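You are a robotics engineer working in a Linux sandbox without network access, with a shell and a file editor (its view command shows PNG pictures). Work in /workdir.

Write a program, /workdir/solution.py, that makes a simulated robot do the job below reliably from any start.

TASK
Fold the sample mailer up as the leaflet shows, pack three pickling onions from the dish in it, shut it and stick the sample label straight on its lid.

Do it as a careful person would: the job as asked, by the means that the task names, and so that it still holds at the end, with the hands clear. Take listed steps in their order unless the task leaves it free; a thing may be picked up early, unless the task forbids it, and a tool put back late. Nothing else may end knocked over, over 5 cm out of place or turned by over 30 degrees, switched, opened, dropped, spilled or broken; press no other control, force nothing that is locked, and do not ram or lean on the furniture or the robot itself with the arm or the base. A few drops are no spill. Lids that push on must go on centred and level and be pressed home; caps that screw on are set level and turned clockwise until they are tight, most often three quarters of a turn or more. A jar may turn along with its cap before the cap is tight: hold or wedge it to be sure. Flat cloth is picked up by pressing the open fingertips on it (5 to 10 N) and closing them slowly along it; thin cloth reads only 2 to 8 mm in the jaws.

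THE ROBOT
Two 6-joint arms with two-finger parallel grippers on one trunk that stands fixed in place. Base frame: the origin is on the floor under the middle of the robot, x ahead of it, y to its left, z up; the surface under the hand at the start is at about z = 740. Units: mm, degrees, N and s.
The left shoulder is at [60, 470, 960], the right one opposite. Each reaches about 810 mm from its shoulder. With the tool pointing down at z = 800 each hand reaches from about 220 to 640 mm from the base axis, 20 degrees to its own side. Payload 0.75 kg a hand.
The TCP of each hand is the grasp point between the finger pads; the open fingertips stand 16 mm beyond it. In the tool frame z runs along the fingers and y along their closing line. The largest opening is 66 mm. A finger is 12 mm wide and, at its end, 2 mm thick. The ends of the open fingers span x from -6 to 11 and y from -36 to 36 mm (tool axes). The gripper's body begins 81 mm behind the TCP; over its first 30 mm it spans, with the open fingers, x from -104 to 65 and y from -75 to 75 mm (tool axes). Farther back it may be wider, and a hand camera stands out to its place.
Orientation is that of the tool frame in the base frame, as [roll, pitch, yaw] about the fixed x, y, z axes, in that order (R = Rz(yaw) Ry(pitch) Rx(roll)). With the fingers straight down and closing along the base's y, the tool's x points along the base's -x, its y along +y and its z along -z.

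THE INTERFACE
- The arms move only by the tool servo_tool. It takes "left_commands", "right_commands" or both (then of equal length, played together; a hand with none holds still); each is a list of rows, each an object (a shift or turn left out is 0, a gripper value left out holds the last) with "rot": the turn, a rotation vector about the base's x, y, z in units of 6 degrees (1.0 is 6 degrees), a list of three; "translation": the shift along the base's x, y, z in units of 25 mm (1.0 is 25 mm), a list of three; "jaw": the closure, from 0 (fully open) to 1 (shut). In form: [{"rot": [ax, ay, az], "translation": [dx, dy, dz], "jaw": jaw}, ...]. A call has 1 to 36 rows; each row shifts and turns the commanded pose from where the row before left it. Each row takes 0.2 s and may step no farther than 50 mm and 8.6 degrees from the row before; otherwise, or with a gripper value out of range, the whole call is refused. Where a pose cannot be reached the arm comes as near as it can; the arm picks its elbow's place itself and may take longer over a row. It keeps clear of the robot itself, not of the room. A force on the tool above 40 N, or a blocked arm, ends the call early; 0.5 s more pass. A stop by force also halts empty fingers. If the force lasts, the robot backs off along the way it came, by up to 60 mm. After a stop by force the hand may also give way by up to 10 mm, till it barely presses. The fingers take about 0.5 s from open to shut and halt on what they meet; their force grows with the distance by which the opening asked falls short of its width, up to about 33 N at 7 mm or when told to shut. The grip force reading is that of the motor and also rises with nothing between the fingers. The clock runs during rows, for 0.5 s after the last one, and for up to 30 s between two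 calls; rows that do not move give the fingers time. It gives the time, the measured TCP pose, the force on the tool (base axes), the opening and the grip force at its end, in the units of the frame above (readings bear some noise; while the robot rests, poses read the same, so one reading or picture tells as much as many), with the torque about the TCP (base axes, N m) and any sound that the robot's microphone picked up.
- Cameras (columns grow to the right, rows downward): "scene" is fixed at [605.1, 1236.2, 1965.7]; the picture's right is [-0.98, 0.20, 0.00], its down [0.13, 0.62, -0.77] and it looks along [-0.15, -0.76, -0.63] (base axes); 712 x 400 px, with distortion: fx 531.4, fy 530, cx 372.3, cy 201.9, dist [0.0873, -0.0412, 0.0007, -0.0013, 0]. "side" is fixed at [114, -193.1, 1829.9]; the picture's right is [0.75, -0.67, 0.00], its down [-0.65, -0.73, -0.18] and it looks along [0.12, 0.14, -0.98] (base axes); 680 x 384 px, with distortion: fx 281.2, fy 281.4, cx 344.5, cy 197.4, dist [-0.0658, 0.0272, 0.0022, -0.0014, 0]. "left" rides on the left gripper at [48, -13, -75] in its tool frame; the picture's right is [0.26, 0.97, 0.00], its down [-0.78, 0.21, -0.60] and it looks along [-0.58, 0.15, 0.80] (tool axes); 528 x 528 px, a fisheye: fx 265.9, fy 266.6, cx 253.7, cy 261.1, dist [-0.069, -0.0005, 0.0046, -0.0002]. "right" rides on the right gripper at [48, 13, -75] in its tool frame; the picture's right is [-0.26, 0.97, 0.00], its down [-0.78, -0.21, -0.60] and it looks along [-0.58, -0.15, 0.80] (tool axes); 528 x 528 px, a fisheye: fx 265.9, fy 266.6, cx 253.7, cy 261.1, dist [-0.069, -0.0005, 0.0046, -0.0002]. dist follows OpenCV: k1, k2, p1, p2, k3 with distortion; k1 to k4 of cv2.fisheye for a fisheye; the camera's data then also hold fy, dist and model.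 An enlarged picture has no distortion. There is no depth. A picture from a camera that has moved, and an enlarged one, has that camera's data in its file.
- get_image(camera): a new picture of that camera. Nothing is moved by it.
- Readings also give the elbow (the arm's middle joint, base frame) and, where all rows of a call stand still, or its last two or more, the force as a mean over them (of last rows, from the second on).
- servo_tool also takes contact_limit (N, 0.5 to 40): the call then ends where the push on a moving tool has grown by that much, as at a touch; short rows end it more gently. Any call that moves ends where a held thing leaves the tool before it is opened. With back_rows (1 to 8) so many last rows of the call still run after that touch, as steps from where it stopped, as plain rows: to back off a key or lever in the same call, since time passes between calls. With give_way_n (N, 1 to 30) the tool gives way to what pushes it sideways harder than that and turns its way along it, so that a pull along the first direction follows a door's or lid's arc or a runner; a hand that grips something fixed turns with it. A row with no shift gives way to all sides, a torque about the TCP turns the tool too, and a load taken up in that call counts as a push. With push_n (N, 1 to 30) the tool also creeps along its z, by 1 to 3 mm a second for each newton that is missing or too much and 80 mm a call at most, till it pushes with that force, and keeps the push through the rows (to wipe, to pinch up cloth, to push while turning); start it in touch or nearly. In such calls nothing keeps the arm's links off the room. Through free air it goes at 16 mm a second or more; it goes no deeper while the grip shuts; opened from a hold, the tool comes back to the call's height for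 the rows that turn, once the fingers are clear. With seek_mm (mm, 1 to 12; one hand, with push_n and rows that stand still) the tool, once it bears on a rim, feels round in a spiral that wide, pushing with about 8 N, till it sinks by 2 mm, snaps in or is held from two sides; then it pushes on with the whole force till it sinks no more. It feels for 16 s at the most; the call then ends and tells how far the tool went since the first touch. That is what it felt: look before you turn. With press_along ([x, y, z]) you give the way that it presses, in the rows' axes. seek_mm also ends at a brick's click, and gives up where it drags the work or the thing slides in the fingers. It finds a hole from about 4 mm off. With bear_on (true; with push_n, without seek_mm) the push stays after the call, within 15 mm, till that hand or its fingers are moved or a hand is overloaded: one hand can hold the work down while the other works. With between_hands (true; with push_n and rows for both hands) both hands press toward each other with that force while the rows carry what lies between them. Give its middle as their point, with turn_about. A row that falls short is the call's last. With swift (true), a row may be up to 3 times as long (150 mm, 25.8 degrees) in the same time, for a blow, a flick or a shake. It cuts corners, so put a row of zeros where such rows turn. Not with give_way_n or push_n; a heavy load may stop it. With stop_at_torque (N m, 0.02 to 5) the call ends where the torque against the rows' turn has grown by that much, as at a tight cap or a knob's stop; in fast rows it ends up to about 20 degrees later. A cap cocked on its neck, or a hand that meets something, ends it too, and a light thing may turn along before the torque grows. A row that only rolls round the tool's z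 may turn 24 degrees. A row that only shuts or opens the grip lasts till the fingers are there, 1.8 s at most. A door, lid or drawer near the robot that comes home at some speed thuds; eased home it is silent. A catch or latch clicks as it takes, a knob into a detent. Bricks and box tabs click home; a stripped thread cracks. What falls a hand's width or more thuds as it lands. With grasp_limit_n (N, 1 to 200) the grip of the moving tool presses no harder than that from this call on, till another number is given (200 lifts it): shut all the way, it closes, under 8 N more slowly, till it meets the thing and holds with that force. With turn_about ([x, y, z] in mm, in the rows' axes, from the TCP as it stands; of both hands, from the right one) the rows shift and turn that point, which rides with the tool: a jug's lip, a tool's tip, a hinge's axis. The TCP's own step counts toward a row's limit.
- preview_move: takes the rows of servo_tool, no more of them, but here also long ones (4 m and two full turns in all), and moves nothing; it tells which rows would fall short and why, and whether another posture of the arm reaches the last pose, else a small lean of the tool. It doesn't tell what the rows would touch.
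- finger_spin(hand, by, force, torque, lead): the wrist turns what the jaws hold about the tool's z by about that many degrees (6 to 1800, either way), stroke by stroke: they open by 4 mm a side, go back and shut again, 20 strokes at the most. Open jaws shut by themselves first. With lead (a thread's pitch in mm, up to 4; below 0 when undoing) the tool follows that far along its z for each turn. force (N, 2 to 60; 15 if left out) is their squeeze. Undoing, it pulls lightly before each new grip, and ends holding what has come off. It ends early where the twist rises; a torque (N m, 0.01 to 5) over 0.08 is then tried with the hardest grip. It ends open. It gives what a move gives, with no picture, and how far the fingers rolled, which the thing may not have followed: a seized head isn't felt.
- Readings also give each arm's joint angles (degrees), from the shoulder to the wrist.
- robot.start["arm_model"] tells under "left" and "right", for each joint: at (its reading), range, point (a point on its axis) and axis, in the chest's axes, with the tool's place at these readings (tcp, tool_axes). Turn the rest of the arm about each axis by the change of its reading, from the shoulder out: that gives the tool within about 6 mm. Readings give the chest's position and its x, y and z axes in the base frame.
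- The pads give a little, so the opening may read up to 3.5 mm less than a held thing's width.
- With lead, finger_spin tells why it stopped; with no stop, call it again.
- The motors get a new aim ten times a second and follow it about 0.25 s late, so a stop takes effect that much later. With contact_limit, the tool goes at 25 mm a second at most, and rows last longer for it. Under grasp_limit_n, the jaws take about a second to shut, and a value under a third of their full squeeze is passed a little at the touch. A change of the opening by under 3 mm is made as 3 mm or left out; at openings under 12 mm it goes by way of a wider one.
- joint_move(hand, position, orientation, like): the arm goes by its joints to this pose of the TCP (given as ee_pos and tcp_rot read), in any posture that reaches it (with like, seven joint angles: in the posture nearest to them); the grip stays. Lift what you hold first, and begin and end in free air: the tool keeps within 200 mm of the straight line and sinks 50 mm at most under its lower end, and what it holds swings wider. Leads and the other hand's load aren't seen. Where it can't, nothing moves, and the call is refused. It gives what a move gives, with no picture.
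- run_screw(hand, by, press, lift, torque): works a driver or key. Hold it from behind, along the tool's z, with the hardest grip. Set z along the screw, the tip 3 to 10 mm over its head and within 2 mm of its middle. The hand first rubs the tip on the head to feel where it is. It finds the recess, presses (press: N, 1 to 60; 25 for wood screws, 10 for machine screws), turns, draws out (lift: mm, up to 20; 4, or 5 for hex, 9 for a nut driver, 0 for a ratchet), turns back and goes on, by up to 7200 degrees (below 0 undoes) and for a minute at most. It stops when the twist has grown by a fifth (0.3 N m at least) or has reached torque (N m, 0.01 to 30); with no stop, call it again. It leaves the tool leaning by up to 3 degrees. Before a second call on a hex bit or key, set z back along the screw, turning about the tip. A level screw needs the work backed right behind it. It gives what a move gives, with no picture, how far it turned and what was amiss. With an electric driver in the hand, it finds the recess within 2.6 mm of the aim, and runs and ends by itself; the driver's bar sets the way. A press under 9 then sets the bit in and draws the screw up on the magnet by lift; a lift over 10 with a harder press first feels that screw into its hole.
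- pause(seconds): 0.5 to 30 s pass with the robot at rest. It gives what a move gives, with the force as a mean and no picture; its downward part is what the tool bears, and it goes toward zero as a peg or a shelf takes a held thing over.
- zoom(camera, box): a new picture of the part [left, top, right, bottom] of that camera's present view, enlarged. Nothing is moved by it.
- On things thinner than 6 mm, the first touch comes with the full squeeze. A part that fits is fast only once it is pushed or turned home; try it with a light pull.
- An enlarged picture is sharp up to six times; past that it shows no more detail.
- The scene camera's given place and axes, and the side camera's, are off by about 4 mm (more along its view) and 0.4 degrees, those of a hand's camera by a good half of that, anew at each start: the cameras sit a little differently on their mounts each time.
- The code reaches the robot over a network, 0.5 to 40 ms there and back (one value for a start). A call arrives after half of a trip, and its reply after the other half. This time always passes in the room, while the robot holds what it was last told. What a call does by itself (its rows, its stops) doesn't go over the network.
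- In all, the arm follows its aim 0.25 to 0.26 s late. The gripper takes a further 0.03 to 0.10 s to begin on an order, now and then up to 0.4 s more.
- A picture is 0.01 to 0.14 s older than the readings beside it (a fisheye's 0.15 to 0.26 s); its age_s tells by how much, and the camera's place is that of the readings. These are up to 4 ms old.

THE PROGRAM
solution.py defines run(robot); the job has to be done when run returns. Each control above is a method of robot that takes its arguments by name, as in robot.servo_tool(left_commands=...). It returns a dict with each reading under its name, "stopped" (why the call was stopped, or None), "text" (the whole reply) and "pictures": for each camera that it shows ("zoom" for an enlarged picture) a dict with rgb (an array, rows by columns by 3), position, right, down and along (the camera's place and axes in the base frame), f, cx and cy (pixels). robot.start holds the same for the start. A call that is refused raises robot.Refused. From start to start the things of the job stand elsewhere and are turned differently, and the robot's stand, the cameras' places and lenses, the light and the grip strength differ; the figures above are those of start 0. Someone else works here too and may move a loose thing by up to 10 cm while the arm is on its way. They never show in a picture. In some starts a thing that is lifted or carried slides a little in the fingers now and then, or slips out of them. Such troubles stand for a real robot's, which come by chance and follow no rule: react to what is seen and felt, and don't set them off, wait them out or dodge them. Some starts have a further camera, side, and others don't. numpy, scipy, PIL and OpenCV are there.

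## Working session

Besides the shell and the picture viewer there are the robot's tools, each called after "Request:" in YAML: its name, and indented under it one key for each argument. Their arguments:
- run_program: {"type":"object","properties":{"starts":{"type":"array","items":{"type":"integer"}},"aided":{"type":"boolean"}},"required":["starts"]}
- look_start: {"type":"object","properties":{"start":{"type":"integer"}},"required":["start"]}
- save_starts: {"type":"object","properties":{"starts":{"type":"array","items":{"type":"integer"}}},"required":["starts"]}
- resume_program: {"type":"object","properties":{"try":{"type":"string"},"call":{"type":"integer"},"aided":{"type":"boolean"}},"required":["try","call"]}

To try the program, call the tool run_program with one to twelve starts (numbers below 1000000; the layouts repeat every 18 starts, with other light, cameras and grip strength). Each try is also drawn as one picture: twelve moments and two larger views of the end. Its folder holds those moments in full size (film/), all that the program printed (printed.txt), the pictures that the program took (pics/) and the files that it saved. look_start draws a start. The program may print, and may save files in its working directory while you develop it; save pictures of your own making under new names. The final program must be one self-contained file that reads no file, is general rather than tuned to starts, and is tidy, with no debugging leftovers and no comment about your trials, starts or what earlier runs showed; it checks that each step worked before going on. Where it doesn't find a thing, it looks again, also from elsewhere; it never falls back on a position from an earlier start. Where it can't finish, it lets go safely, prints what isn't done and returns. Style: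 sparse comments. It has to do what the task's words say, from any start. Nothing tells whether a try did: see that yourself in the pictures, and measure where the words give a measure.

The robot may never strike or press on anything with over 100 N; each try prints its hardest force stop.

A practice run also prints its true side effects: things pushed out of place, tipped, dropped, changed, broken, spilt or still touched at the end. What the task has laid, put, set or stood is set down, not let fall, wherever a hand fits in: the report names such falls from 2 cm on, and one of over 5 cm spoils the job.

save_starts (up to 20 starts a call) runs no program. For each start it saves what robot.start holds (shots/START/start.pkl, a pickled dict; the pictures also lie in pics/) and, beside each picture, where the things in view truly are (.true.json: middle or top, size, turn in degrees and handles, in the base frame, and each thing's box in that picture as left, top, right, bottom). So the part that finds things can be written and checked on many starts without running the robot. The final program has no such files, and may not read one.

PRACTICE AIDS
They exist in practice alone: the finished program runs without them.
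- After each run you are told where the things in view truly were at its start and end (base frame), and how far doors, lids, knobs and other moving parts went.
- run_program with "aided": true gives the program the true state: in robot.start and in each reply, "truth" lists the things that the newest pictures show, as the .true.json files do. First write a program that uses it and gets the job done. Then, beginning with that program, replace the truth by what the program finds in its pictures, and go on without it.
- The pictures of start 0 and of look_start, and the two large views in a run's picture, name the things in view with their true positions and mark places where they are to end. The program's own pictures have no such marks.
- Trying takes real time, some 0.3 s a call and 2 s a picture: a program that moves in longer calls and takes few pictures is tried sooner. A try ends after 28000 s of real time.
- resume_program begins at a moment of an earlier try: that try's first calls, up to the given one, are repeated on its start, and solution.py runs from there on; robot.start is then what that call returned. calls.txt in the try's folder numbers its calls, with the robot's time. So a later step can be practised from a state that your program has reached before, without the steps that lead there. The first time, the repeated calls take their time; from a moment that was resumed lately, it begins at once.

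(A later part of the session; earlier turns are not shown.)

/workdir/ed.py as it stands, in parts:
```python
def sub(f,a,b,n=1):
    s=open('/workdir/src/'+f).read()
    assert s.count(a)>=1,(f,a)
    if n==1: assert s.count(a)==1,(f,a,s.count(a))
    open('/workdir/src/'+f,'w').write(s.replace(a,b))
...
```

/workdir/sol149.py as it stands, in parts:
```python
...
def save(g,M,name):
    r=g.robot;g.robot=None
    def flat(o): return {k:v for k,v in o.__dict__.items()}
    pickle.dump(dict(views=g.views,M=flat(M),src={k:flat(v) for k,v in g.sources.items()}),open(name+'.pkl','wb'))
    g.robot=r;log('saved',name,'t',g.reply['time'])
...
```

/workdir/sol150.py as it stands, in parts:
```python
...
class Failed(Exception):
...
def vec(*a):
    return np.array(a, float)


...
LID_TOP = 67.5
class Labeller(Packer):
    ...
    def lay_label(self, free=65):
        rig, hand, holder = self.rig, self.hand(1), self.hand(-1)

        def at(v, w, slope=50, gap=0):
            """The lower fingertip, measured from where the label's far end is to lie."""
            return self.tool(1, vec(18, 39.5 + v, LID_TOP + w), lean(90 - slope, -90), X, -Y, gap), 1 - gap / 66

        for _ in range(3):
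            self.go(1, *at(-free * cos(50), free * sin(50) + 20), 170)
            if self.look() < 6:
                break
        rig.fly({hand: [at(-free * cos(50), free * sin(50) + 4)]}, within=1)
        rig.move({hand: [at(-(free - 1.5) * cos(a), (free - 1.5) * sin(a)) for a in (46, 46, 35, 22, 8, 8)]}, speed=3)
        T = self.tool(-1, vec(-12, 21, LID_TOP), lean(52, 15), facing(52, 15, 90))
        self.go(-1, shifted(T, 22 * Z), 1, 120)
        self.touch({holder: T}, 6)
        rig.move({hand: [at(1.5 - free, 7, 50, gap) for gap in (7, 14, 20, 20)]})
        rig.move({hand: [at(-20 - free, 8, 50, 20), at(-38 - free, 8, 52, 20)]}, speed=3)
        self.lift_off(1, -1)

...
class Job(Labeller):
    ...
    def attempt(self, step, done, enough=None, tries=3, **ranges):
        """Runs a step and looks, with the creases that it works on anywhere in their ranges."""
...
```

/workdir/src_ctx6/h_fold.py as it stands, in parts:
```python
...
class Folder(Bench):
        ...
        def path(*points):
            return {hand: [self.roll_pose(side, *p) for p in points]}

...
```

```bash
cd /workdir && cat src/k_run.py
```

```text
EAR = 82


class Job(Labeller):
    """The steps in their order, each repeated till it is seen to have worked."""

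    def __init__(self, rig, mailer):
        super().__init__(rig, mailer)
        self.row, self.packed = X, []
        self.supply, self.laid, self.label, self.smooth = None, False, None, False

    def back_off(self):
        """Both hands let go and draw back along their fingers till these are clear of the card."""
        card = self.mailer.points()
        for hand in self.rig.hands:
            jaw, T = max(0, 1 - (hand.width + 16) / 66), hand.T
            ways = [shifted(T, 10 * Z - far * T[:3, 2]) for far in (30, 50, 70, 90, 110)]
            with suppress(OutOfReach):
                self.rig.move({hand: [(T, jaw, np.zeros(3))] * 3}, grasp_limit_n=200)
                for way in ways:
                    self.rig.move({hand: [way]}, speed=10)
                    if clearance(way, jaw, card) > 12:
                        break

    def withdraw(self, trouble=None, **ranges):
        """Takes both hands clear; after a mishap they first back off and look."""
        for _ in range(3):
            try:
                if trouble:
                    self.back_off()
                    try:
                        self.look(**ranges)
                    except Lost:
                        self.rise(self.rig.hands, 230)
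                elif pushing := [-hand.side for hand in self.rig.hands if hand.push.any()]:
                    self.lift_off(*pushing)
                return self.park(1, -1)
            except Failed as error:
                trouble = error
                log("TROUBLE in withdraw", error, trace())
        raise trouble

    def find_mailer(self, **ranges):
        """Looks for the mailer, from further places while it doesn't show."""
        for at in ((330, 200, 1000), (420, 280, 1020)):
            with suppress(Lost):
                return self.look(**ranges)
            self.travel({hand: (pose(aim(-Z, -X), vec(1, hand.side, 1) * at), hand.jaw) for hand in self.rig.hands}, 230)
        self.look(**ranges)

    def attempt(self, step, done, enough=None, tries=3, **ranges):
        """Runs a step and looks, with the creases that it works on anywhere in their ranges."""
        moved = 0
        while tries and not done():
            trouble = None
            mark(self, step)
            try:
                step()
            except Failed as error:
                trouble = error
                log("TROUBLE", error, trace())
            self.withdraw(trouble, **ranges)
            self.find_mailer(**ranges)
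            self.slack = 0.3 if isinstance(trouble, OutOfReach) else 1.0
            moved += isinstance(trouble, Moved)
            tries -= not isinstance(trouble, Moved) or moved > 3
        if not (enough or done)():
            raise Failed(trouble or "it did not hold")

    def survey(self):
        if len(self.find_dish(3)) < 3:
            raise Failed("three onions are not to be seen")
        self.find_label()
        self.park(1, -1)
        self.find_mailer()

    def raise_back(self):
        self.bring("back")
        if self.angle("back") < 30:
            self.lift_back()
        self.pin_strip()
        self.crease_back(False)

    def raise_front(self):
        self.bring("front")
        if self.angle("front") < 40:
            self.lift_front()
        else:
            self.pin_base()
            self.straddle_front()
        self.crease_front()

    def square_back(self):
        self.bring("front")
        self.pin_strip()
        self.crease_back(True)

    def ears(self, side):
        self.bring("ears" + suffix(side))
        self.steady(-side)
        for end, name in ((-1, "frontear"), (1, "backear")):
            if (angle := self.angle(name + suffix(side))) < EAR:
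                self.ear(side, end, 3 if angle < 50 else 5)

    def side_wall(self, side):
        if side < 0:
            self.bring("sideL", 1 if self.angle("outerL") < 15 else 5)
            self.steady(1)
        else:
            self.carry(-1, self.lane("sideR")[0])
            self.rig.move({self.hand(-1): [(self.hand(-1).aimed, 1, -14 * Z)] * 2}, grasp_limit_n=200)
            self.look()
        if self.angle("outer" + suffix(side)) < 15:
            self.loosen(side)
            if not self.sweep(side):
                self.clear_ears(side)
                if not self.sweep(side):
                    raise Failed("a side wall won't come up")
        if side < 0:
            self.right_up()
        self.roll(side)
        if side > 0:
            self.park(1)
            self.slide(-1, self.lane("box")[0])
            self.let_go(-1)

    def fold(self):
        at_least = lambda least, *names: lambda: self.angle(*names) >= least
        self.attempt(self.raise_back, at_least(52, "back"), back=(0, 90), backearL=(-30, 0), backearR=(-30, 0))
        self.attempt(self.raise_front, at_least(85, "front"), at_least(78, "front"), 4,
                     front=(0, 100), back=(30, 90), frontearL=(-40, 0), frontearR=(-40, 10))
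        self.attempt(self.square_back, at_least(85, "back"), at_least(78, "back"),
                     back=(40, 100), backearL=(-40, 0), backearR=(-40, 0), wingR=(-5, 10))
        walls = {"front": (60, 95), "back": (60, 95)}
        for side in (-1, 1):
            names = [end + "ear" + suffix(side) for end in ("front", "back")]
            self.attempt(partial(self.ears, side), at_least(EAR, *names), at_least(74, *names), **walls, **dict.fromkeys(names, (0, 100)))
        for side in (-1, 1):
            outer, top, inner = (name + suffix(side) for name in ("outer", "top", "inner"))
            self.attempt(partial(self.side_wall, side), lambda: side in self.clicked and self.angle(outer) > 72, tries=4,
                         **walls, **{outer: (0, 95), inner: (0, 110), top: (0, 90)})
            self.fasten(*walls, outer, top, inner, "frontear" + suffix(side), "backear" + suffix(side))

    def pack_one(self):
        self.bring("box")
        loose = self.find_dish(3 - len(self.packed))
        if loose:
            u, v = max(((-46, 20), (46, 20), (0, -8), (0, 20), (-46, -18), (46, -18)),
                       key=lambda spot: min([np.linalg.norm(p[:2] - spot) for p in self.packed] + [54]))
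            side, origin = self.pick(min(loose, key=lambda p: p[1]))
            try:
                self.put(side, u, v)
            except Failed:
                if self.has_onion(side):
                    self.go(side, shifted(origin, 80 * Z), 1, 105)
                    self.set_down(side, origin)
                raise
        self.count(len(self.packed) + 1)

    def pack(self):
        self.attempt(self.pack_one, lambda: len(self.packed) >= 3, tries=7)

    def fold_flaps(self):
        self.bring("box")
        self.crease_lid()

    def lower_lid(self):
        if self.angle("lid") < 25:
            self.bring("shut", 3)
            if self.angle("wingL", "wingR") < 84:
                self.refold_wings()
                self.park(1, -1)
                self.look(lid=(-10, 40), wingL=(60, 110), wingR=(60, 110))
        self.shut()

    def close(self):
        flaps = ("wingL", "wingR", "tuck")
        self.attempt(self.fold_flaps, lambda: self.angle(*flaps) > 45, lid=(-10, 40), **dict.fromkeys(flaps, (-30, 110)))
        self.attempt(self.lower_lid, lambda: self.angle("lid") > 85, lambda: self.angle("lid") > 80, 4,
                     lid=(0, 95), wingL=(60, 110), wingR=(60, 110))
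        self.fasten("lid", *flaps)

    def place_label(self):
        self.bring("shut", 1.5)
        if not self.laid:
            self.take_label()
            self.laid = True
            self.lay_label()
            self.park(1, -1, height=120)
            self.look()
        self.label, self.laid = self.label_on_lid(), False

    def press_label(self):
        self.bring("shut", 1.5)
        self.smooth_label(*self.label[:2])
        self.smooth = True

    def stick(self):
        self.attempt(self.place_label, lambda: self.label is not None, tries=5)
        self.attempt(self.press_label, lambda: self.smooth)


def run(robot):
    rig = Rig(robot)
    job, todo = Job(rig, None), ["folding the mailer", "packing the onions", "shutting the lid", "sticking on the label"]
    begin(job)
    try:
        job.mailer = calibrate(rig)
        job.survey()
        for stage in (job.fold, job.pack, job.close, job.stick):
            stage()
            todo.pop(0)
    except (Failed, robot.Refused) as error:
        log("GAVE UP", error, trace())
        print(f"Not done: {', '.join(todo)} ({error}).")
        with suppress(Failed, robot.Refused):
            if job.mailer:
                job.withdraw(error)
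    finish(job)
```

```bash
cd /workdir && ls runs/150_start232/pics | grep png | sort -n | tail -14 | tr '\n' ' '; grep -h "on lid" runs/149_*/log.txt; python3 - <<'E'
from PIL import Image
import glob,os
rows=[]
W=Image.new('RGB',(1600,1200))
for r,s in enumerate((232,236,238)):
    fs=sorted(glob.glob(f'/workdir/runs/150_start{s}/pics/*.png'),key=lambda f:int(os.path.basename(f).split('_')[0]))
    z=[f for f in fs if 'zoom' in f][-2:]+fs[-2:]
    for i,f in enumerate(z):
        im=Image.open(f).convert('RGB')
        if 'zoom' not in f: im=im.crop((110,0,420,310))
        im.thumbnail((400,400)) if max(im.size)>400 else None
        if 'zoom' not in f: im=im.resize((400,400),Image.LANCZOS)
        W.paste(im,(i*400,r*400))
W.save('/workdir/chk150.png')
E
```

```text
1045_right.png 1049_right.png 1052_zoom.png 1053_zoom.png 1054_left.png 1055_right.png 1064_zoom.png 1065_zoom.png 1066_left.png 1067_right.png 1089_zoom.png 1090_zoom.png 1091_left.png 1092_right.png on lid [19.4 -3.2  0. ] 1.0
on lid [18.7 -0.8  1. ] 1.0
on lid [17.5 -2.  -0.3] 1.0
on lid [18.7 -4.   0.7] 1.0
on lid [18.9 -4.1 -0.4] 1.0
on lid [18.  -4.4  0. ] 1.0
on lid [18.5 -4.4 -0.3] 1.0
on lid [20.7 -1.   0.3] 1.0
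on lid [16.9 -3.7 -0.1] 1.0
on lid [18.1 -7.7 -1. ] 1.0
on lid [19.3 -7.1  0. ] 1.0
```

View /workdir/chk150.png

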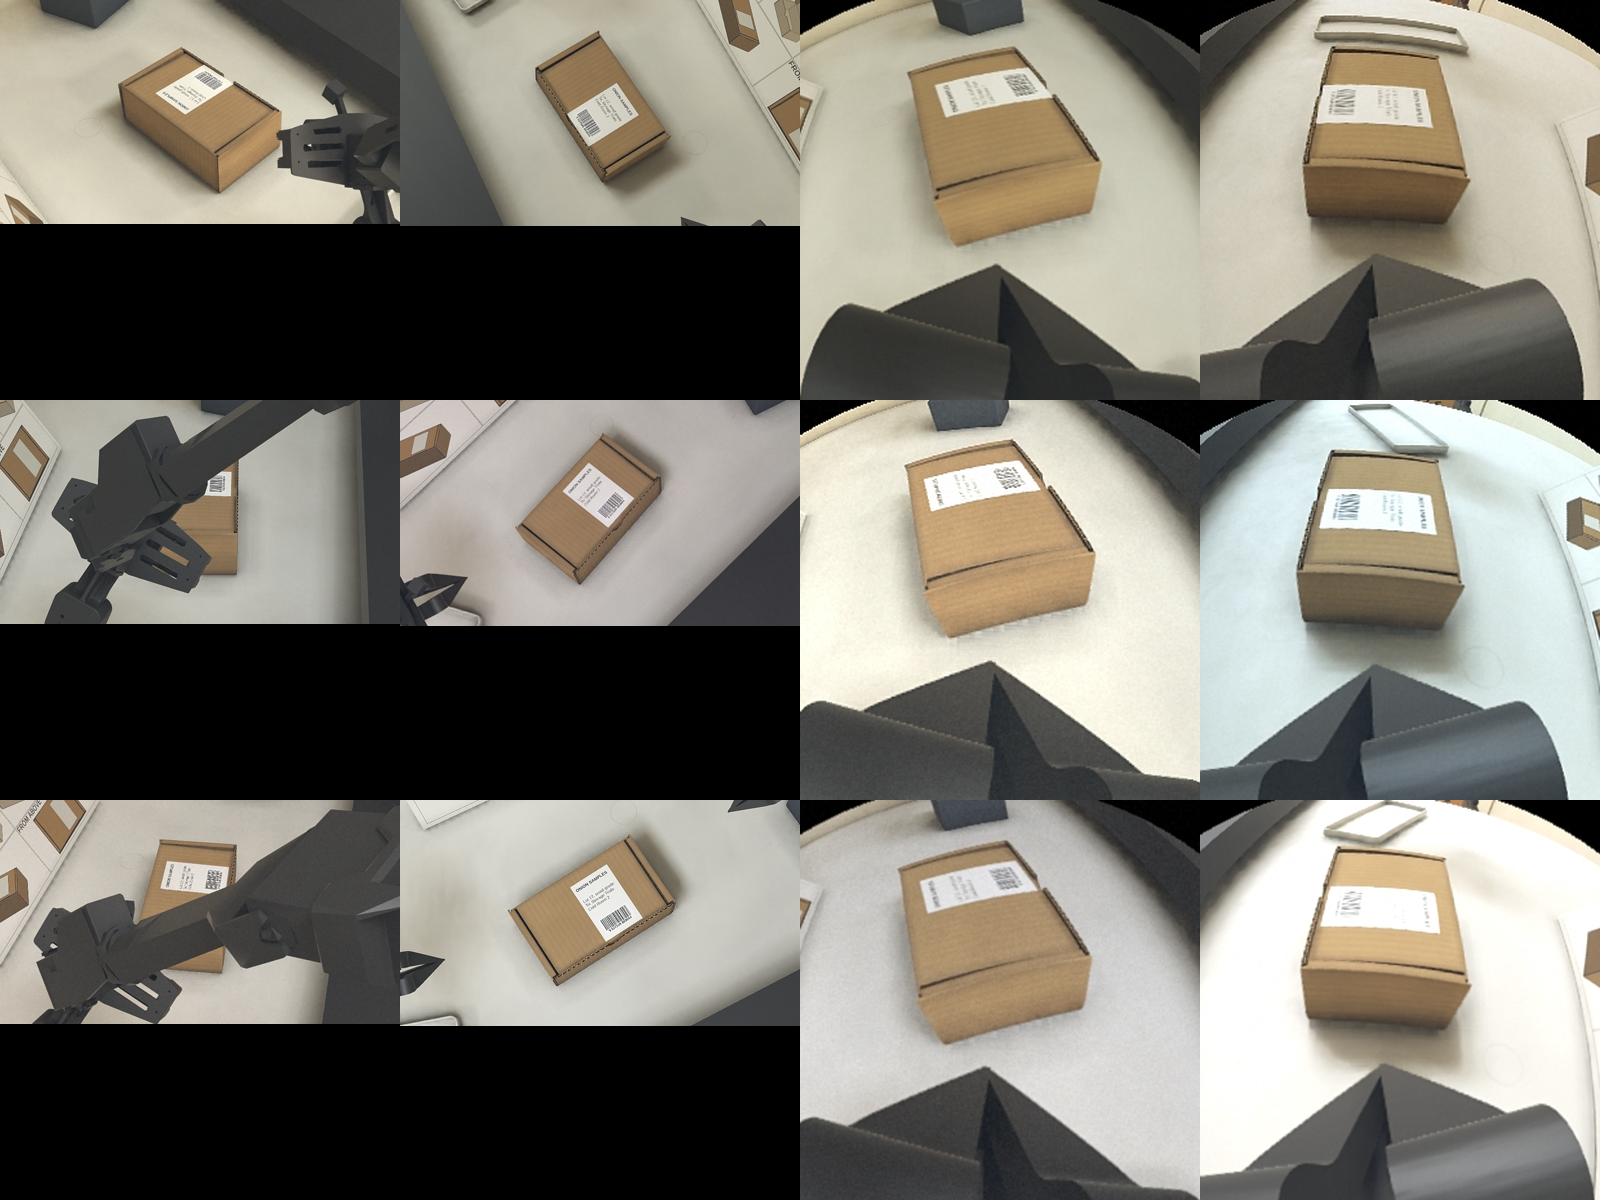

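```bash
cd /workdir && head -3 runs/150_start237/calls.txt | cut -c1-300; grep -n -i "stop\|force" runs/150_start*/calls.txt | cut -c1-220 | head -30; echo; grep -h "STOP" runs/149_*/log.txt | cut -c1-260
```

```text
1 2.8 s servo_tool
2 2.8 s get_image
3 2.9 s get_image

STOP stopped in row 3 (left hand): the force on the tool passed its limit a
STOP stopped in row 6 (left hand): the held thing left the tool; the comman
STOP stopped in row 2 (right hand): the force on the tool passed its limit 
STOP stopped in row 4 (right hand): the held thing left the tool; the comma
STOP stopped in row 4 (right hand): the force on the tool passed its limit 
STOP stopped in row 6 (left hand): the held thing left the tool; the comman
STOP stopped in row 1 (right hand): the force on the tool passed its limit 
STOP stopped in row 8 (left hand): the force on the tool passed its limit a
STOP stopped in row 3 (right hand): the held thing left the tool; the comma
STOP stopped in row 6 (left hand): the held thing left the tool; the comman
STOP stopped in row 1 (right hand): the force on the tool passed its limit 
STOP stopped in row 3 (right hand): the held thing left the tool; the comma
STOP stopped in row 8 (right hand): the force on the tool passed its limit 
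STOP stopped in row 6 (left hand): the held thing left the tool; the comman
STOP stopped in row 6 (right hand): the held thing left the tool; the comma
STOP stopped in row 1 (right hand): the force on the tool passed its limit 
STOP stopped in row 5 (right hand): the force on the tool passed its limit 
STOP stopped in row 6 (left hand): the held thing left the tool; the comman
STOP stopped in row 3 (left hand): the force on the tool passed its limit a
STOP stopped in row 4 (left hand): the force on the tool passed its limit a
STOP stopped in row 6 (left hand): the held thing left the tool; the comman
STOP stopped in row 2 (right hand): the force on the tool passed its limit 
STOP stopped in row 4 (left hand): the force on the tool passed its limit a
STOP stopped in row 6 (left hand): the force on the tool passed its limit a
STOP stopped in row 6 (right hand): the held thing left the tool; the comma
STOP stopped in row 6 (left hand): the held thing left the tool; the comman
STOP stopped in row 2 (right hand): the force on the tool passed its limit 
```

```bash
cd /workdir && L=$(grep -n "^class Rig" solution.py | cut -d: -f1); M=$(grep -n "^class Bench" solution.py | cut -d: -f1); sed -n "${L},${M}p" solution.py; L=$(grep -n "def tuck_in" solution.py | cut -d: -f1); M=$(grep -n "^class Labeller" solution.py | cut -d: -f1); sed -n "${L},${M}p" solution.py | head -c 20000
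```

```text
class Rig:
    """Both arms and the cameras; poses given to it are true ones in the base frame."""

    def __init__(self, robot):
        self.robot = robot
        self.left, self.right = Hand("left", robot.start), Hand("right", robot.start)
        self.hands = (self.left, self.right)
        self.fixed = {n: View(p) for n, p in robot.start["pictures"].items() if n not in ("left", "right")}
        self.sources = {"left": self.left, "right": self.right, **{name: FixedCamera() for name in self.fixed}}
        self.reply, self.clicks = robot.start, 0

    def take(self, reply):
        self.reply = reply
        self.clicks += str(reply.get("heard")).count("click")
        for hand in self.hands:
            hand.update(reply)
        return reply

    def wait(self, seconds=0.5):
        self.take(self.robot.pause(seconds=seconds))

    def shot(self, camera, box=None):
        if box is None:
            picture = self.robot.get_image(camera=camera)["pictures"][camera]
        else:
            picture = self.robot.zoom(camera=camera, box=[int(b) for b in box])["pictures"]["zoom"]
        source = self.sources[camera]
        return Shot(picture, source, (0.8, 0.2) if source in self.hands else (0.3, 0.02))

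    def close_ups(self, points, margin):
        """What each room camera shows of these points and that many mm around them."""
        shots = []
        for name, view in self.fixed.items():
            uv, size = view.project(points), view.rgb.shape[1::-1]
            pad = margin * view.f[0] / np.linalg.norm(points.mean(0) - view.T[:3, 3])
            low, high = np.clip([uv.min(0) - pad, uv.max(0) + pad], 0, size)
            if min(high - low) > 20:
                shots.append(self.shot(name, [*low, *high]))
        return shots

    def reaches(self, hand, T):
        """Whether the arm can go to a pose nearby without meeting the robot's body."""
        d = difference(T, hand.T)
        row = {"translation": (d[:3] / 25).tolist(), "rot": (d[3:] / 6).tolist()}
        return "fall short" not in self.robot.preview_move(**{hand.name + "_commands": [row]})["text"]

    def plan(self, paths, speed, spin):
        """Joint angles, jaw values and pushes, row by row, for paths played in step."""
        rows = {hand: [] for hand in paths}
        q = {h: h.goal + h.errors[:6] for h in paths}
        here = {h: (h.aimed, h.jaw, h.push) for h in paths}
        for k in range(max(len(path) for path in paths.values())):
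            goal = {}
            for hand, path in paths.items():
                step = path[min(k, len(path) - 1)]
                step = step if isinstance(step, tuple) else (step,)
                goal[hand] = [old if new is None else new for new, old in zip(step + (None, None), here[hand])]
            count = 1
            for hand in paths:
                d = difference(goal[hand][0], here[hand][0])
                count = max(count, np.linalg.norm(d[:3]) / speed, np.linalg.norm(d[3:]) / spin,
                            np.linalg.norm(goal[hand][2] - here[hand][2]) / 4)
            count = int(np.ceil(count - 1e-3))
            for hand in paths:
                (A, _, a), (B, jaw, b) = here[hand], goal[hand]
                for t in np.arange(1, count + 1) / count:
                    target = shifted(between(A, B, t), -hand.local)
                    q[hand], miss = hand.solve(target, q[hand], hand.errors[:6])
                    if miss > 1.5:
                        raise OutOfReach(f"the {hand.name} hand can't reach {np.round(target[:3, 3])} ({np.round(q[hand])})")
                    rows[hand].append((q[hand] - hand.errors[:6], jaw, a + (b - a) * t))
            here = goal
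        return rows

    def play(self, rows, **options):
        while count := min(36, len(next(iter(rows.values())))):
            commands = {hand.name + "_commands": [hand.step(*row) for row in path[:count]] for hand, path in rows.items()}
            try:
                stopped = self.take(self.robot.servo_tool(**commands, **options))["stopped"]
            except self.robot.Refused as error:
                self.wait()
                for hand in self.hands:
                    hand.restart()
                raise Failed(error)
            if short := [hand for hand in rows if f"{hand.name} hand out of reach" in self.reply["text"]]:
                for hand in rows:
                    hand.restart()
                raise OutOfReach(f"the {short[0].name} hand fell short")
            if stopped:
                rows = {h: rows.get(h) or [(h.goal, h.jaw, h.push)] * len(next(iter(rows.values()))) for h in self.hands}
                for hand in self.hands:
                    hand.restart()
                row = re.search(r"row (\d+).*held thing", stopped)
                if not row:
                    return stopped
                count = int(row[1]) - 1 if int(row[1]) > 1 else 0
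            rows = {hand: path[count:] for hand, path in rows.items()}
        return None

    def move(self, paths, speed=30, spin=7, **options):
        """paths: hand -> poses, or (pose, jaw, push) with None for no change. Tells why it was stopped, if it was."""
        holders = {h: h.push for h in self.hands if h not in paths and h.push.any()}
        stopped = self.play(self.plan(paths, speed, spin), **options)
        if stopped and holders:
            self.play(self.plan({h: [(h.aimed, None, 0.7 * push)] for h, push in holders.items()}, speed, spin))
        return stopped

    def swing(self, hand, postures, jaw):
        """Takes a hand through these joint angles, so that the wrist rolls the way it can."""
        rows = [(q, jaw, np.zeros(3)) for a, b in zip([hand.goal] + postures, postures)
                for q in np.linspace(a, b, hand.rows_between(a, b) + 1)[1:]]
        if stopped := self.play({hand: rows}):
            raise Failed(f"a hand met something on its way: {stopped}")

    def fly(self, paths, speed=30, spin=7, within=None):
        """A move through free air; with a tolerance, the hands are then trimmed to it."""
        rows = self.plan(paths, speed, spin)
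        stopped = self.play({hand: path + path[-1:] for hand, path in rows.items()})
        for attempt in range(5):
            if stopped:
                raise Failed(f"a hand met something on its way: {stopped}")
            for hand in rows:
                hand.learn_lag(0.2 if attempt == 0 else 1.0)
            rows = {h: [(h.goal, h.jaw, h.push)] * 2 for h in rows
                    if within and attempt < 4 and np.linalg.norm(difference(h.aimed, h.T)[:3]) > within}
            if not rows:
                return
            for hand in rows:
                off = hand.goal - hand.q
                hand.lean = np.where(np.abs(off) > 0.12, np.sign(off), hand.lean)
            stopped = self.play(rows)


BOUNDS = np.vstack([box_points((110, -560, 805), (175, 560, 850)), box_points((620, -200, 740), (640, 200, 950))])

# For each stage: the mailer's x, the y within the arms' reach, and the room (from v, to v, width) to its left and right.
ROOM = {
    "back": (295, (-65, 55), [(-65, 65, 242)], [(-65, 65, 250), (100, 300, 305)]),
    "front": (380, (-65, 50), [(-65, 65, 242)], [(-160, -40, 297), (-50, 150, 280)]),
    "earsL": (380, (-70, 50), [(-150, 100, 250)], [(-65, 65, 245)]),
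    "earsR": (380, (-65, 50), [(-65, 65, 242)], [(-120, 100, 292)]),
    "sideL": (380, (-70, 35), [(-65, 65, 260)], [(-65, 65, 245)]),
    "sideR": (385, (0, 90), [(-65, 65, 160)], [(-65, 65, 330)]),
    "box": (372, (-42, -26), [], []),
    "shut": (380, (-44, -24), [], []),
}


def lean(degrees, heading=0.0):
    """The way from the fingertips to the wrist: tilted from upright toward u, turned by heading toward v."""
    return vec(sin(degrees) * cos(heading), sin(degrees) * sin(heading), cos(degrees))


def facing(degrees, heading, roll):
    """The camera's side of a leaning hand: toward the robot at no heading and roll, upward at a roll of 90."""
    level = vec(sin(heading), -cos(heading), 0)
    return level * cos(roll) + np.cross(level, lean(degrees, heading)) * sin(roll)


class Bench:
    def tuck_in(self, side):
        """Pinches the inner wall against the outer one and drags it down, so that its tabs drop into their slots."""
        rig, hand, path = self.rig, self.hand(side), partial(self.strip_path, side)
        self.work(path((58, 20, 12, 46, 26)), speed=4, spin=4)
        self.work(path(*[(u, 20, 8, gap, 26) for u, gap in ((64, 38), (64, 38), (73, 29), (73, 29), (80, 21), (80, 21))]))
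        for grip in (20, 200, 200):
            if 9.6 < hand.width < 32:
                rig.move(path(*[(92, 22, 4, 0, 26)] * 6), grasp_limit_n=grip)
        if not 6 < hand.width < 32:
            self.rolled.discard(side)
            raise Failed("a side wall has not rolled over")
        self.rolled.add(side)
        for w in (21, 17, 13, 10):
            if hand.width > 15 or rig.clicks > 1 or np.linalg.norm(hand.force) > 29:
                break
            rig.move(path(*[(92, w, 4, 0, 26, 0, 12)] * 2), speed=3, grasp_limit_n=20)
        w = hand.T[2, 3] - self.roll_pose(side, 92, 0, 4, 0, 26)[0][2, 3]
        rig.move(path(*[(88, w, 4, 14, 26)] * 3, *[(82, 18, 6, 26, 26)] * 2), grasp_limit_n=200)

    def roll(self, side):
        """Rolls a loosened strip over the ears till its tabs click home."""
        rig, path, s = self.rig, partial(self.strip_path, side), suffix(side)
        rig.clicks = 0
        if side in self.rolled:
            self.stand_roll(side)
            self.work(path((70, 72, 42, 42, 10, 1), (62, 58, 24, 42, 22, 1), (59, 38, 13, 43, 26)), speed=4, spin=4)
        else:
            self.raise_strip(side)
        for _ in range(3):
            if rig.clicks < 2:
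                self.tuck_in(side)
        rig.move(path((78, 30, 8, 36, 26), (78, 60, 12, 40, 26), (86, 115, 15, 40, 26)), speed=12)
        self.expect(**{"outer" + s: 50, "top" + s: 55, "inner" + s: 55})
        if rig.clicks:
            self.clicked.add(side)
            self.expect(**{"outer" + s: 90, "top" + s: 90, "inner" + s: 90})
            self.press_ridge(side)

    def handle(self, side, w, gap):
        """A hand at its finished side wall or, once a wing stands over that, at the front wall."""
        if self.angle("wing" + suffix(side)) < 45:
            return self.roll_pose(side, 94 - gap / 2, w, 0, gap, 26)[:2]
        return self.tool(side, vec(45, -56.5 - (w - 30) / 3, w + 18), turn(X, 20) @ Z, X), 1 - gap / 66

    def carry(self, side, place):
        """Pinches a wall and slides the mailer to a place."""
        rig, hand = self.rig, self.hand(side)
        self.go(side, *self.handle(side, 90, 40), 110)
        self.confirm()
        rig.fly({hand: [self.handle(side, 30, 40)]}, within=1.5)
        rig.move({hand: [self.handle(side, 30, 4)] * 5}, grasp_limit_n=15)
        self.slide(side, place)

    def slide(self, side, place):
        self.mailer.place = place
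        self.rig.fly({self.hand(side): [self.handle(side, 30, 4)]}, speed=15, within=1.5)

    def let_go(self, side):
        rig, hand = self.rig, self.hand(side)
        rig.move({hand: [(hand.aimed, None, np.zeros(3))] + [self.handle(side, 30, 40)] * 3}, grasp_limit_n=200)
        rig.fly({hand: [self.handle(side, 95, 40)]})

# Flaps of the lid: a point on the crease, the way out, the hand's tilt, its start behind the lid, its push, its last opening.
TUCK = (vec(5, 109.8), vec(0, 1), 30, -20, 2.5, 22)
WING = (vec(87.3, 60), vec(1, 0), 60, -34, 1.2, 0)


class Packer(Folder):
    """The onions and the lid."""

    def onions(self, shots):
        """The onions in view: those outside the mailer, and (in its frame) those in it."""
        found = [(p, apply(inv(self.mailer.T), p)) for p in find_onions(shots, self.mailer)]
        return [p for p, q in found if np.any(np.abs(q[:2]) > (100, 60))], [q for _, q in found if np.all(np.abs(q[:2]) < (85, 50))]

    def find_dish(self, least):
        """Looks for loose onions, from further places while fewer than that many show. The dish lies along their row."""
        rig, hand = self.rig, self.hand(-1)
        for at in ((330, 330, 950), (420, 280, 960), (300, 420, 940), (330, 120, 980)):
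            self.go(-1, pose(aim(-Z, -X), at), 0)
            loose = self.onions([rig.shot(name) for name in (hand.name, *rig.fixed)])[0]
            if len(loose) >= least:
                break
        if len(loose) >= 3:
            middle = np.mean(loose[:3], 0)
            self.row = np.linalg.svd(loose[:3] - middle)[2][0]
            dish = pose(np.column_stack([self.row, np.cross(Z, self.row), Z]), (*middle[:2], TABLE))
            self.around["dish"] = apply(dish, box_points((-122, -47, 0), (122, 47, 18), 10))
        self.around["onions"] = np.reshape([p + box_points((-18, -18, -18), (18, 18, 22)) for p in loose], (-1, 3))
        return loose

    def grasp_pose(self, middle):
        """A hand over an onion, pitched as it will be in the mailer, and turned to be within reach and clear of the card."""
        card, options = self.mailer.points(), []
        for side in (-1, 1):
            hand = self.hand(side)
            for across in (self.row, np.cross(Z, self.row)):
                for camera in sorted((np.cross(Z, across), np.cross(across, Z)), key=lambda d: d @ vec(1, side, 0)):
                    T = pose(aim(camera * sin(20) - Z * cos(20), camera), middle + 4 * Z)
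                    with suppress(OutOfReach):
                        if min(hand.posture(shifted(T, up * Z))[4] for up in (0, 90)) > 15 and clearance(T, 0, BOUNDS) > 5:
                            room = min(clearance(shifted(T, up * Z), 0, card + 50 * Z) for up in (50, 90, 130))
                            options.append((min(room, 36) - 10 * side, side, T))
        if not options:
            raise OutOfReach("an onion lies out of reach")
        return max(options, key=lambda option: option[0])[1:]

    def pick(self, middle):
        """Takes up an onion, following it if it has been moved. Tells which hand has it, and from where."""
        rig = self.rig
        for _ in range(3):
            side, T = self.grasp_pose(middle)
            hand = self.hand(side)
            self.go(side, shifted(T, 75 * Z), 0.1, 100)
            near = self.onions([rig.shot(hand.name)])[0]
            if not near:
                raise Moved("an onion has been moved")
            middle, last = min(near, key=lambda p: np.linalg.norm(p - middle)), middle
            if np.linalg.norm(middle - last) < 20:
                break
        T = shifted(T, middle - last)
        rig.fly({hand: [shifted(T, -40 * T[:3, 2])]}, within=1.5)
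        rig.move({hand: [T]}, speed=10)
        rig.move({hand: [(T, 1)] * 8}, grasp_limit_n=8)
        rig.move({hand: [shifted(T, 80 * Z)]}, speed=16)
        if not self.has_onion(side):
            raise Failed("an onion was missed")
        return side, T

    def has_onion(self, side):
        return 28 < self.hand(side).width < 56

    def set_down(self, side, T):
        rig, hand = self.rig, self.hand(side)
        rig.fly({hand: [shifted(T, 12 * Z)]}, speed=12, within=2)
        rig.move({hand: [T]}, speed=4)
        rig.move({hand: [(hand.aimed, 1 - min(hand.width + 11, 66) / 66)] * 4}, grasp_limit_n=200)
        rig.move({hand: [shifted(T, 85 * Z)]}, speed=12)

    def put(self, side, u, v):
        """Sets the onion in a hand on the mailer's floor."""
        for _ in range(3):
            back = turn(X, np.interp(v, (-22, 20), (8, 24))) @ lean(-side * u / 4.5)
            T = self.tool(side, vec(side * u, v, 29) - 16 * back, back, Y)
            self.go(side, shifted(T, 85 * Z), 1, 105)
            if self.look() < 6:
                break
        if not self.has_onion(side):
            raise Failed("an onion slipped")
        self.set_down(side, T)

    def count(self, expected):
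        """Looks into the mailer, from further places while fewer onions show than are expected."""
        shots = []
        for u, tilt in ((15, 10), (50, 5), (-25, 20)):
            self.go(-1, self.tool(-1, vec(u, -20, 120), turn(X, 25) @ lean(tilt), Y), 0, 130)
            shots.append(self.rig.shot("left"))
            self.packed = self.onions(shots)[1]
            if len(self.packed) >= expected:
                break

    def on_lid(self, side, u, s, n, tilt, gap, finger=False):
        """Jaws across the lid; s runs up from its hinge and n out of its inner face. finger: the tip on that side is meant."""
        F = panel_frames(self.mailer.angles)["lid"]
        back, camera = F[:3, :3] @ vec(sin(tilt), cos(tilt), 0), F[:3, :3] @ vec(-cos(tilt), sin(tilt), 0)
        return self.tool(side, apply(F, (u, 121.4 + s, n)), back, camera, F[:3, 2] if finger else None, gap), 1 - gap / 66

    def over_wing(self, side):
        """Open jaws on either side of a wing: clear of it, and at the lid."""
        n = 27 * sin(self.angle("wing" + suffix(side)))
        return self.on_lid(side, 170, 100, n, 75, 66), self.on_lid(side, 56, 72, n, 75, 66)

    def hold_lid(self, side):
        hand, (clear, near) = self.hand(side), self.over_wing(side)
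        self.go(side, *clear)
        self.confirm()
        self.rig.fly({hand: [near]}, speed=15, within=1.5)
        self.rig.move({hand: [self.on_lid(side, 56, 72, 0, 75, 0)] * 4}, grasp_limit_n=200)

    def flap_path(self, side, flap, further=0, reach=1.0):
        """One finger sweeps a flap of the lid round to its inner face while the other passes behind the lid."""
        hinge, out, tilt, behind, force, _ = flap
        steps = ((60, behind - 2, 0), (38, behind, 0), (41, 10, 1), (37, 32, 1), (26 + further / 3, 42 + further, 0.8),
                 (8 + further / 3, 46 + further, 0.4), (-14 + further / 3, 42 + further / 2, 0), (-30, 31, 0))
        return [(*self.on_lid(side, *hinge + reach * d * out, min(n, reach * n), tilt, 66, True), self.along(side, -force * push * Y))
                for d, n, push in steps]

    def squeeze_path(self, side, flap):
        hinge, out, tilt, _, _, gap = flap
        steps = (-2, 52), (2, 38), (gap / 2 + 2, gap + 12), *[(gap / 2, gap)] * 4
        return [self.on_lid(side, *hinge - 36 * out, n, tilt, g) for n, g in steps]

    def crease_flap(self, side, flap, further, reach=1.0):
        """Tells if it ends with the flap squeezed toward the lid. further allows for the mailer giving way to a stiff crease."""
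        rig, hand, holder, path = self.rig, self.hand(side), self.hand(-side), self.flap_path(side, flap, further, reach)
        hinge, out, tilt, *_ = flap
        self.go(side, *path[0][:2])
        rig.fly({hand: [path[1]]}, speed=15)
        for T, jaw, push in path[2:]:
            self.work({hand: [(T, jaw, push)], holder: [(holder.aimed, None, -push)]}, speed=6)
            if np.linalg.norm(difference(hand.T, hand.aimed)[:3]) > 16:
                away = [(*self.on_lid(side, *hinge + d * out, 30, tilt, 66, True), np.zeros(3)) for d in (20, 75)]
                self.work({hand: away, holder: [(holder.aimed, None, np.zeros(3))]}, speed=8)
                return False
        self.work({hand: self.squeeze_path(side, flap)}, speed=4, grasp_limit_n=15)
        return True

    def leave_flap(self, flap, *sides):
        """Lets a squeezed flap spring back slowly against the finger."""
        hinge, out, tilt, _, _, least = flap
        steps = (-36, 7, 14), (-36, 12, 24), (-33, 18, 36), (-30, 24, 50), (-26, 28, 66), (-12, 36, 66), (8, 38, 66), (26, 34, 66), (75, 34, 66)
        self.rig.move({self.hand(side): [self.on_lid(side, *hinge + d * out, max(n, least + 4), tilt, gap, True)
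                                         for d, n, gap in steps if gap > least + 4 for _ in range(2)] for side in sides}, speed=6, grasp_limit_n=200)

    def fold_wing(self, side):
        """Ends with the wing pinched flat on the lid, which the jaws feel as two layers of card."""
        name, reach = "wing" + suffix(side), 1.0
        for _ in range(4):
            if self.crease_flap(side, WING, 8 if self.angle(name) < 12 else 0, reach):
                if 4.5 < self.hand(side).width < 12:
                    return self.expect(**{name: 170})
                self.leave_flap(WING, side)
                reach = max(0.8, reach - 0.12)
            self.look(**{name: (-40, 110)})
        raise Failed("a wing of the lid won't fold")

    def crease_lid(self):
        """One hand holds the lid while the other folds the tuck flap and its own wing; then they swap."""
        side = 1 if self.angle("wingL") < max(45, self.angle("wingR")) else -1
        self.hold_lid(-side)
        for further in (9, 14, 3):
            if self.angle("tuck") > 48:
                break
            if self.crease_flap(side, TUCK, further):
                self.leave_flap(TUCK, side)
                self.expect(tuck=78)
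            self.look(tuck=(0, 110))
        if self.angle("tuck") < 45:
            raise Failed("the tuck flap won't fold")
        self.fold_wing(side)
        clear, near = self.over_wing(-side)
        self.rig.move({self.hand(-side): [near] * 3 + [clear]}, speed=12)
        self.fold_wing(-side)
        self.leave_wings()

    def leave_wings(self):
        self.rig.wait(8)
        self.leave_flap(WING, -1)
        self.leave_flap(WING, 1)
        self.expect(wingR=98, wingL=98)

    def refold_wings(self):
        """Both hands sweep the creased wings in at once, so that their pushes cancel."""
        paths = {side: [step[:2] for step in self.flap_path(side, WING)] for side in (1, -1)}
        self.travel({self.hand(side): path[0] for side, path in paths.items()})
        self.confirm()
        self.work({self.hand(side): path[1:] for side, path in paths.items()}, speed=6)
        self.work({self.hand(side): self.squeeze_path(side, WING) for side in paths}, speed=4, grasp_limit_n=15)
        self.leave_wings()

    def corner_pose(self, lid, tuck, wider=0):
        """One fingertip on the lid and the other on the tuck flap."""
        frames = panel_frames({**self.mailer.angles, "lid": lid, "tuck": tuck})
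        rear, front = apply(frames["lid"], (15, 199, -2)), apply(frames["tuck"], (15, 271, -2))
        gap = np.linalg.norm(rear - front)
        # The lean gives reach while the lid is up; lower down it would stretch the wrist out straight.
        tilt = np.interp(lid, (15, 50), (28, 11))
        back = np.cross(X, rear - front) / gap * cos(tilt) + X * sin(tilt)
        return self.tool(1, (rear + front) / 2, back, X), max(0, 1 - (gap + wider) / 66)

    def shut(self):
        """Pinches the tuck flap in toward the lid, swings both down till the flap is behind the front wall, and presses the lid home."""
        rig, hand, lid = self.rig, self.hand(1), self.angle("lid")

        def on_top(a, pitch, gap):
            at = apply(panel_frames({**self.mailer.angles, "lid": a})["lid"], (15, 199, -2))
            return self.tool(1, at, turn(X, pitch) @ lean(13), X, Y, gap), 1 - gap / 66

        steps = [(p[0], on_top(*p)) for p in ((71, 30, 54), (75, 20, 64), (83, 10, 66), (92, 5, 66)) if p[0] >= min(lid, 83)]
        T, jaw = steps[0][1]
        if lid < 58:
            tuck, pinched = np.interp(lid, (5, 35), (116, 80)), min(lid + 14, 55)
            arc = [*np.linspace((lid, tuck), (pinched, 118), 4), *np.linspace((pinched, 118), (68, 118), 6)[1:]]
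            steps, (T, jaw) = [(a, self.corner_pose(a, t)) for a, t in arc] + steps, self.corner_pose(lid, tuck, 17)
        out = unit(Z + unit(np.cross(self.along(1, X), np.cross(self.along(1, X), T[:3, 2]))))
        self.go(1, shifted(T, 58 * out), jaw, 200)
        self.confirm()
        rig.fly({hand: [shifted(T, 48 * out)]}, within=1.5)
        for a, step in [(lid, (T, jaw))] + steps:
            self.work({hand: [step] * 2}, speed=4, spin=4)
            if np.linalg.norm(difference(hand.T, hand.aimed)[:3]) > 20:
                raise Failed("the lid is blocked")
            self.expect(lid=min(a, 90))
        self.press({hand: hand.aimed}, 7)
        self.rise([hand], 190)
        self.expect(tuck=90)


LID_TOP = 67.5


class Labeller(Packer):
```

```bash
cd /workdir && python3 - <<'E'
from ed import *
sub('j_label.py','vec(18, 39.5 + v, LID_TOP + w)','vec(18, 44 + v, LID_TOP + w)')
sub('j_label.py','vec(-12, 21, LID_TOP)','vec(-12, 25, LID_TOP)')
sub('k_run.py','''        self.attempt(self.press_label, lambda: self.smooth)
''','''        self.attempt(self.press_label, lambda: self.smooth)
        if abs(self.label[2]) > 5 or abs(self.label[1]) > 11:
            raise Failed("the label lies askew or over the lid's edge")
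''')
E
python3 strip.py && cp final.py solution.py && python3 -c "import solution" && diff sol150.py solution.py
```

```text
unused camera state
2116 lines; longest 149
1860c1860
<             return self.tool(1, vec(18, 39.5 + v, LID_TOP + w), lean(90 - slope, -90), X, -Y, gap), 1 - gap / 66
---
>             return self.tool(1, vec(18, 44 + v, LID_TOP + w), lean(90 - slope, -90), X, -Y, gap), 1 - gap / 66
1868c1868
<         T = self.tool(-1, vec(-12, 21, LID_TOP), lean(52, 15), facing(52, 15, 90))
---
>         T = self.tool(-1, vec(-12, 25, LID_TOP), lean(52, 15), facing(52, 15, 90))
2097a2098,2099
>         if abs(self.label[2]) > 5 or abs(self.label[1]) > 11:
>             raise Failed("the label lies askew or over the lid's edge")
```

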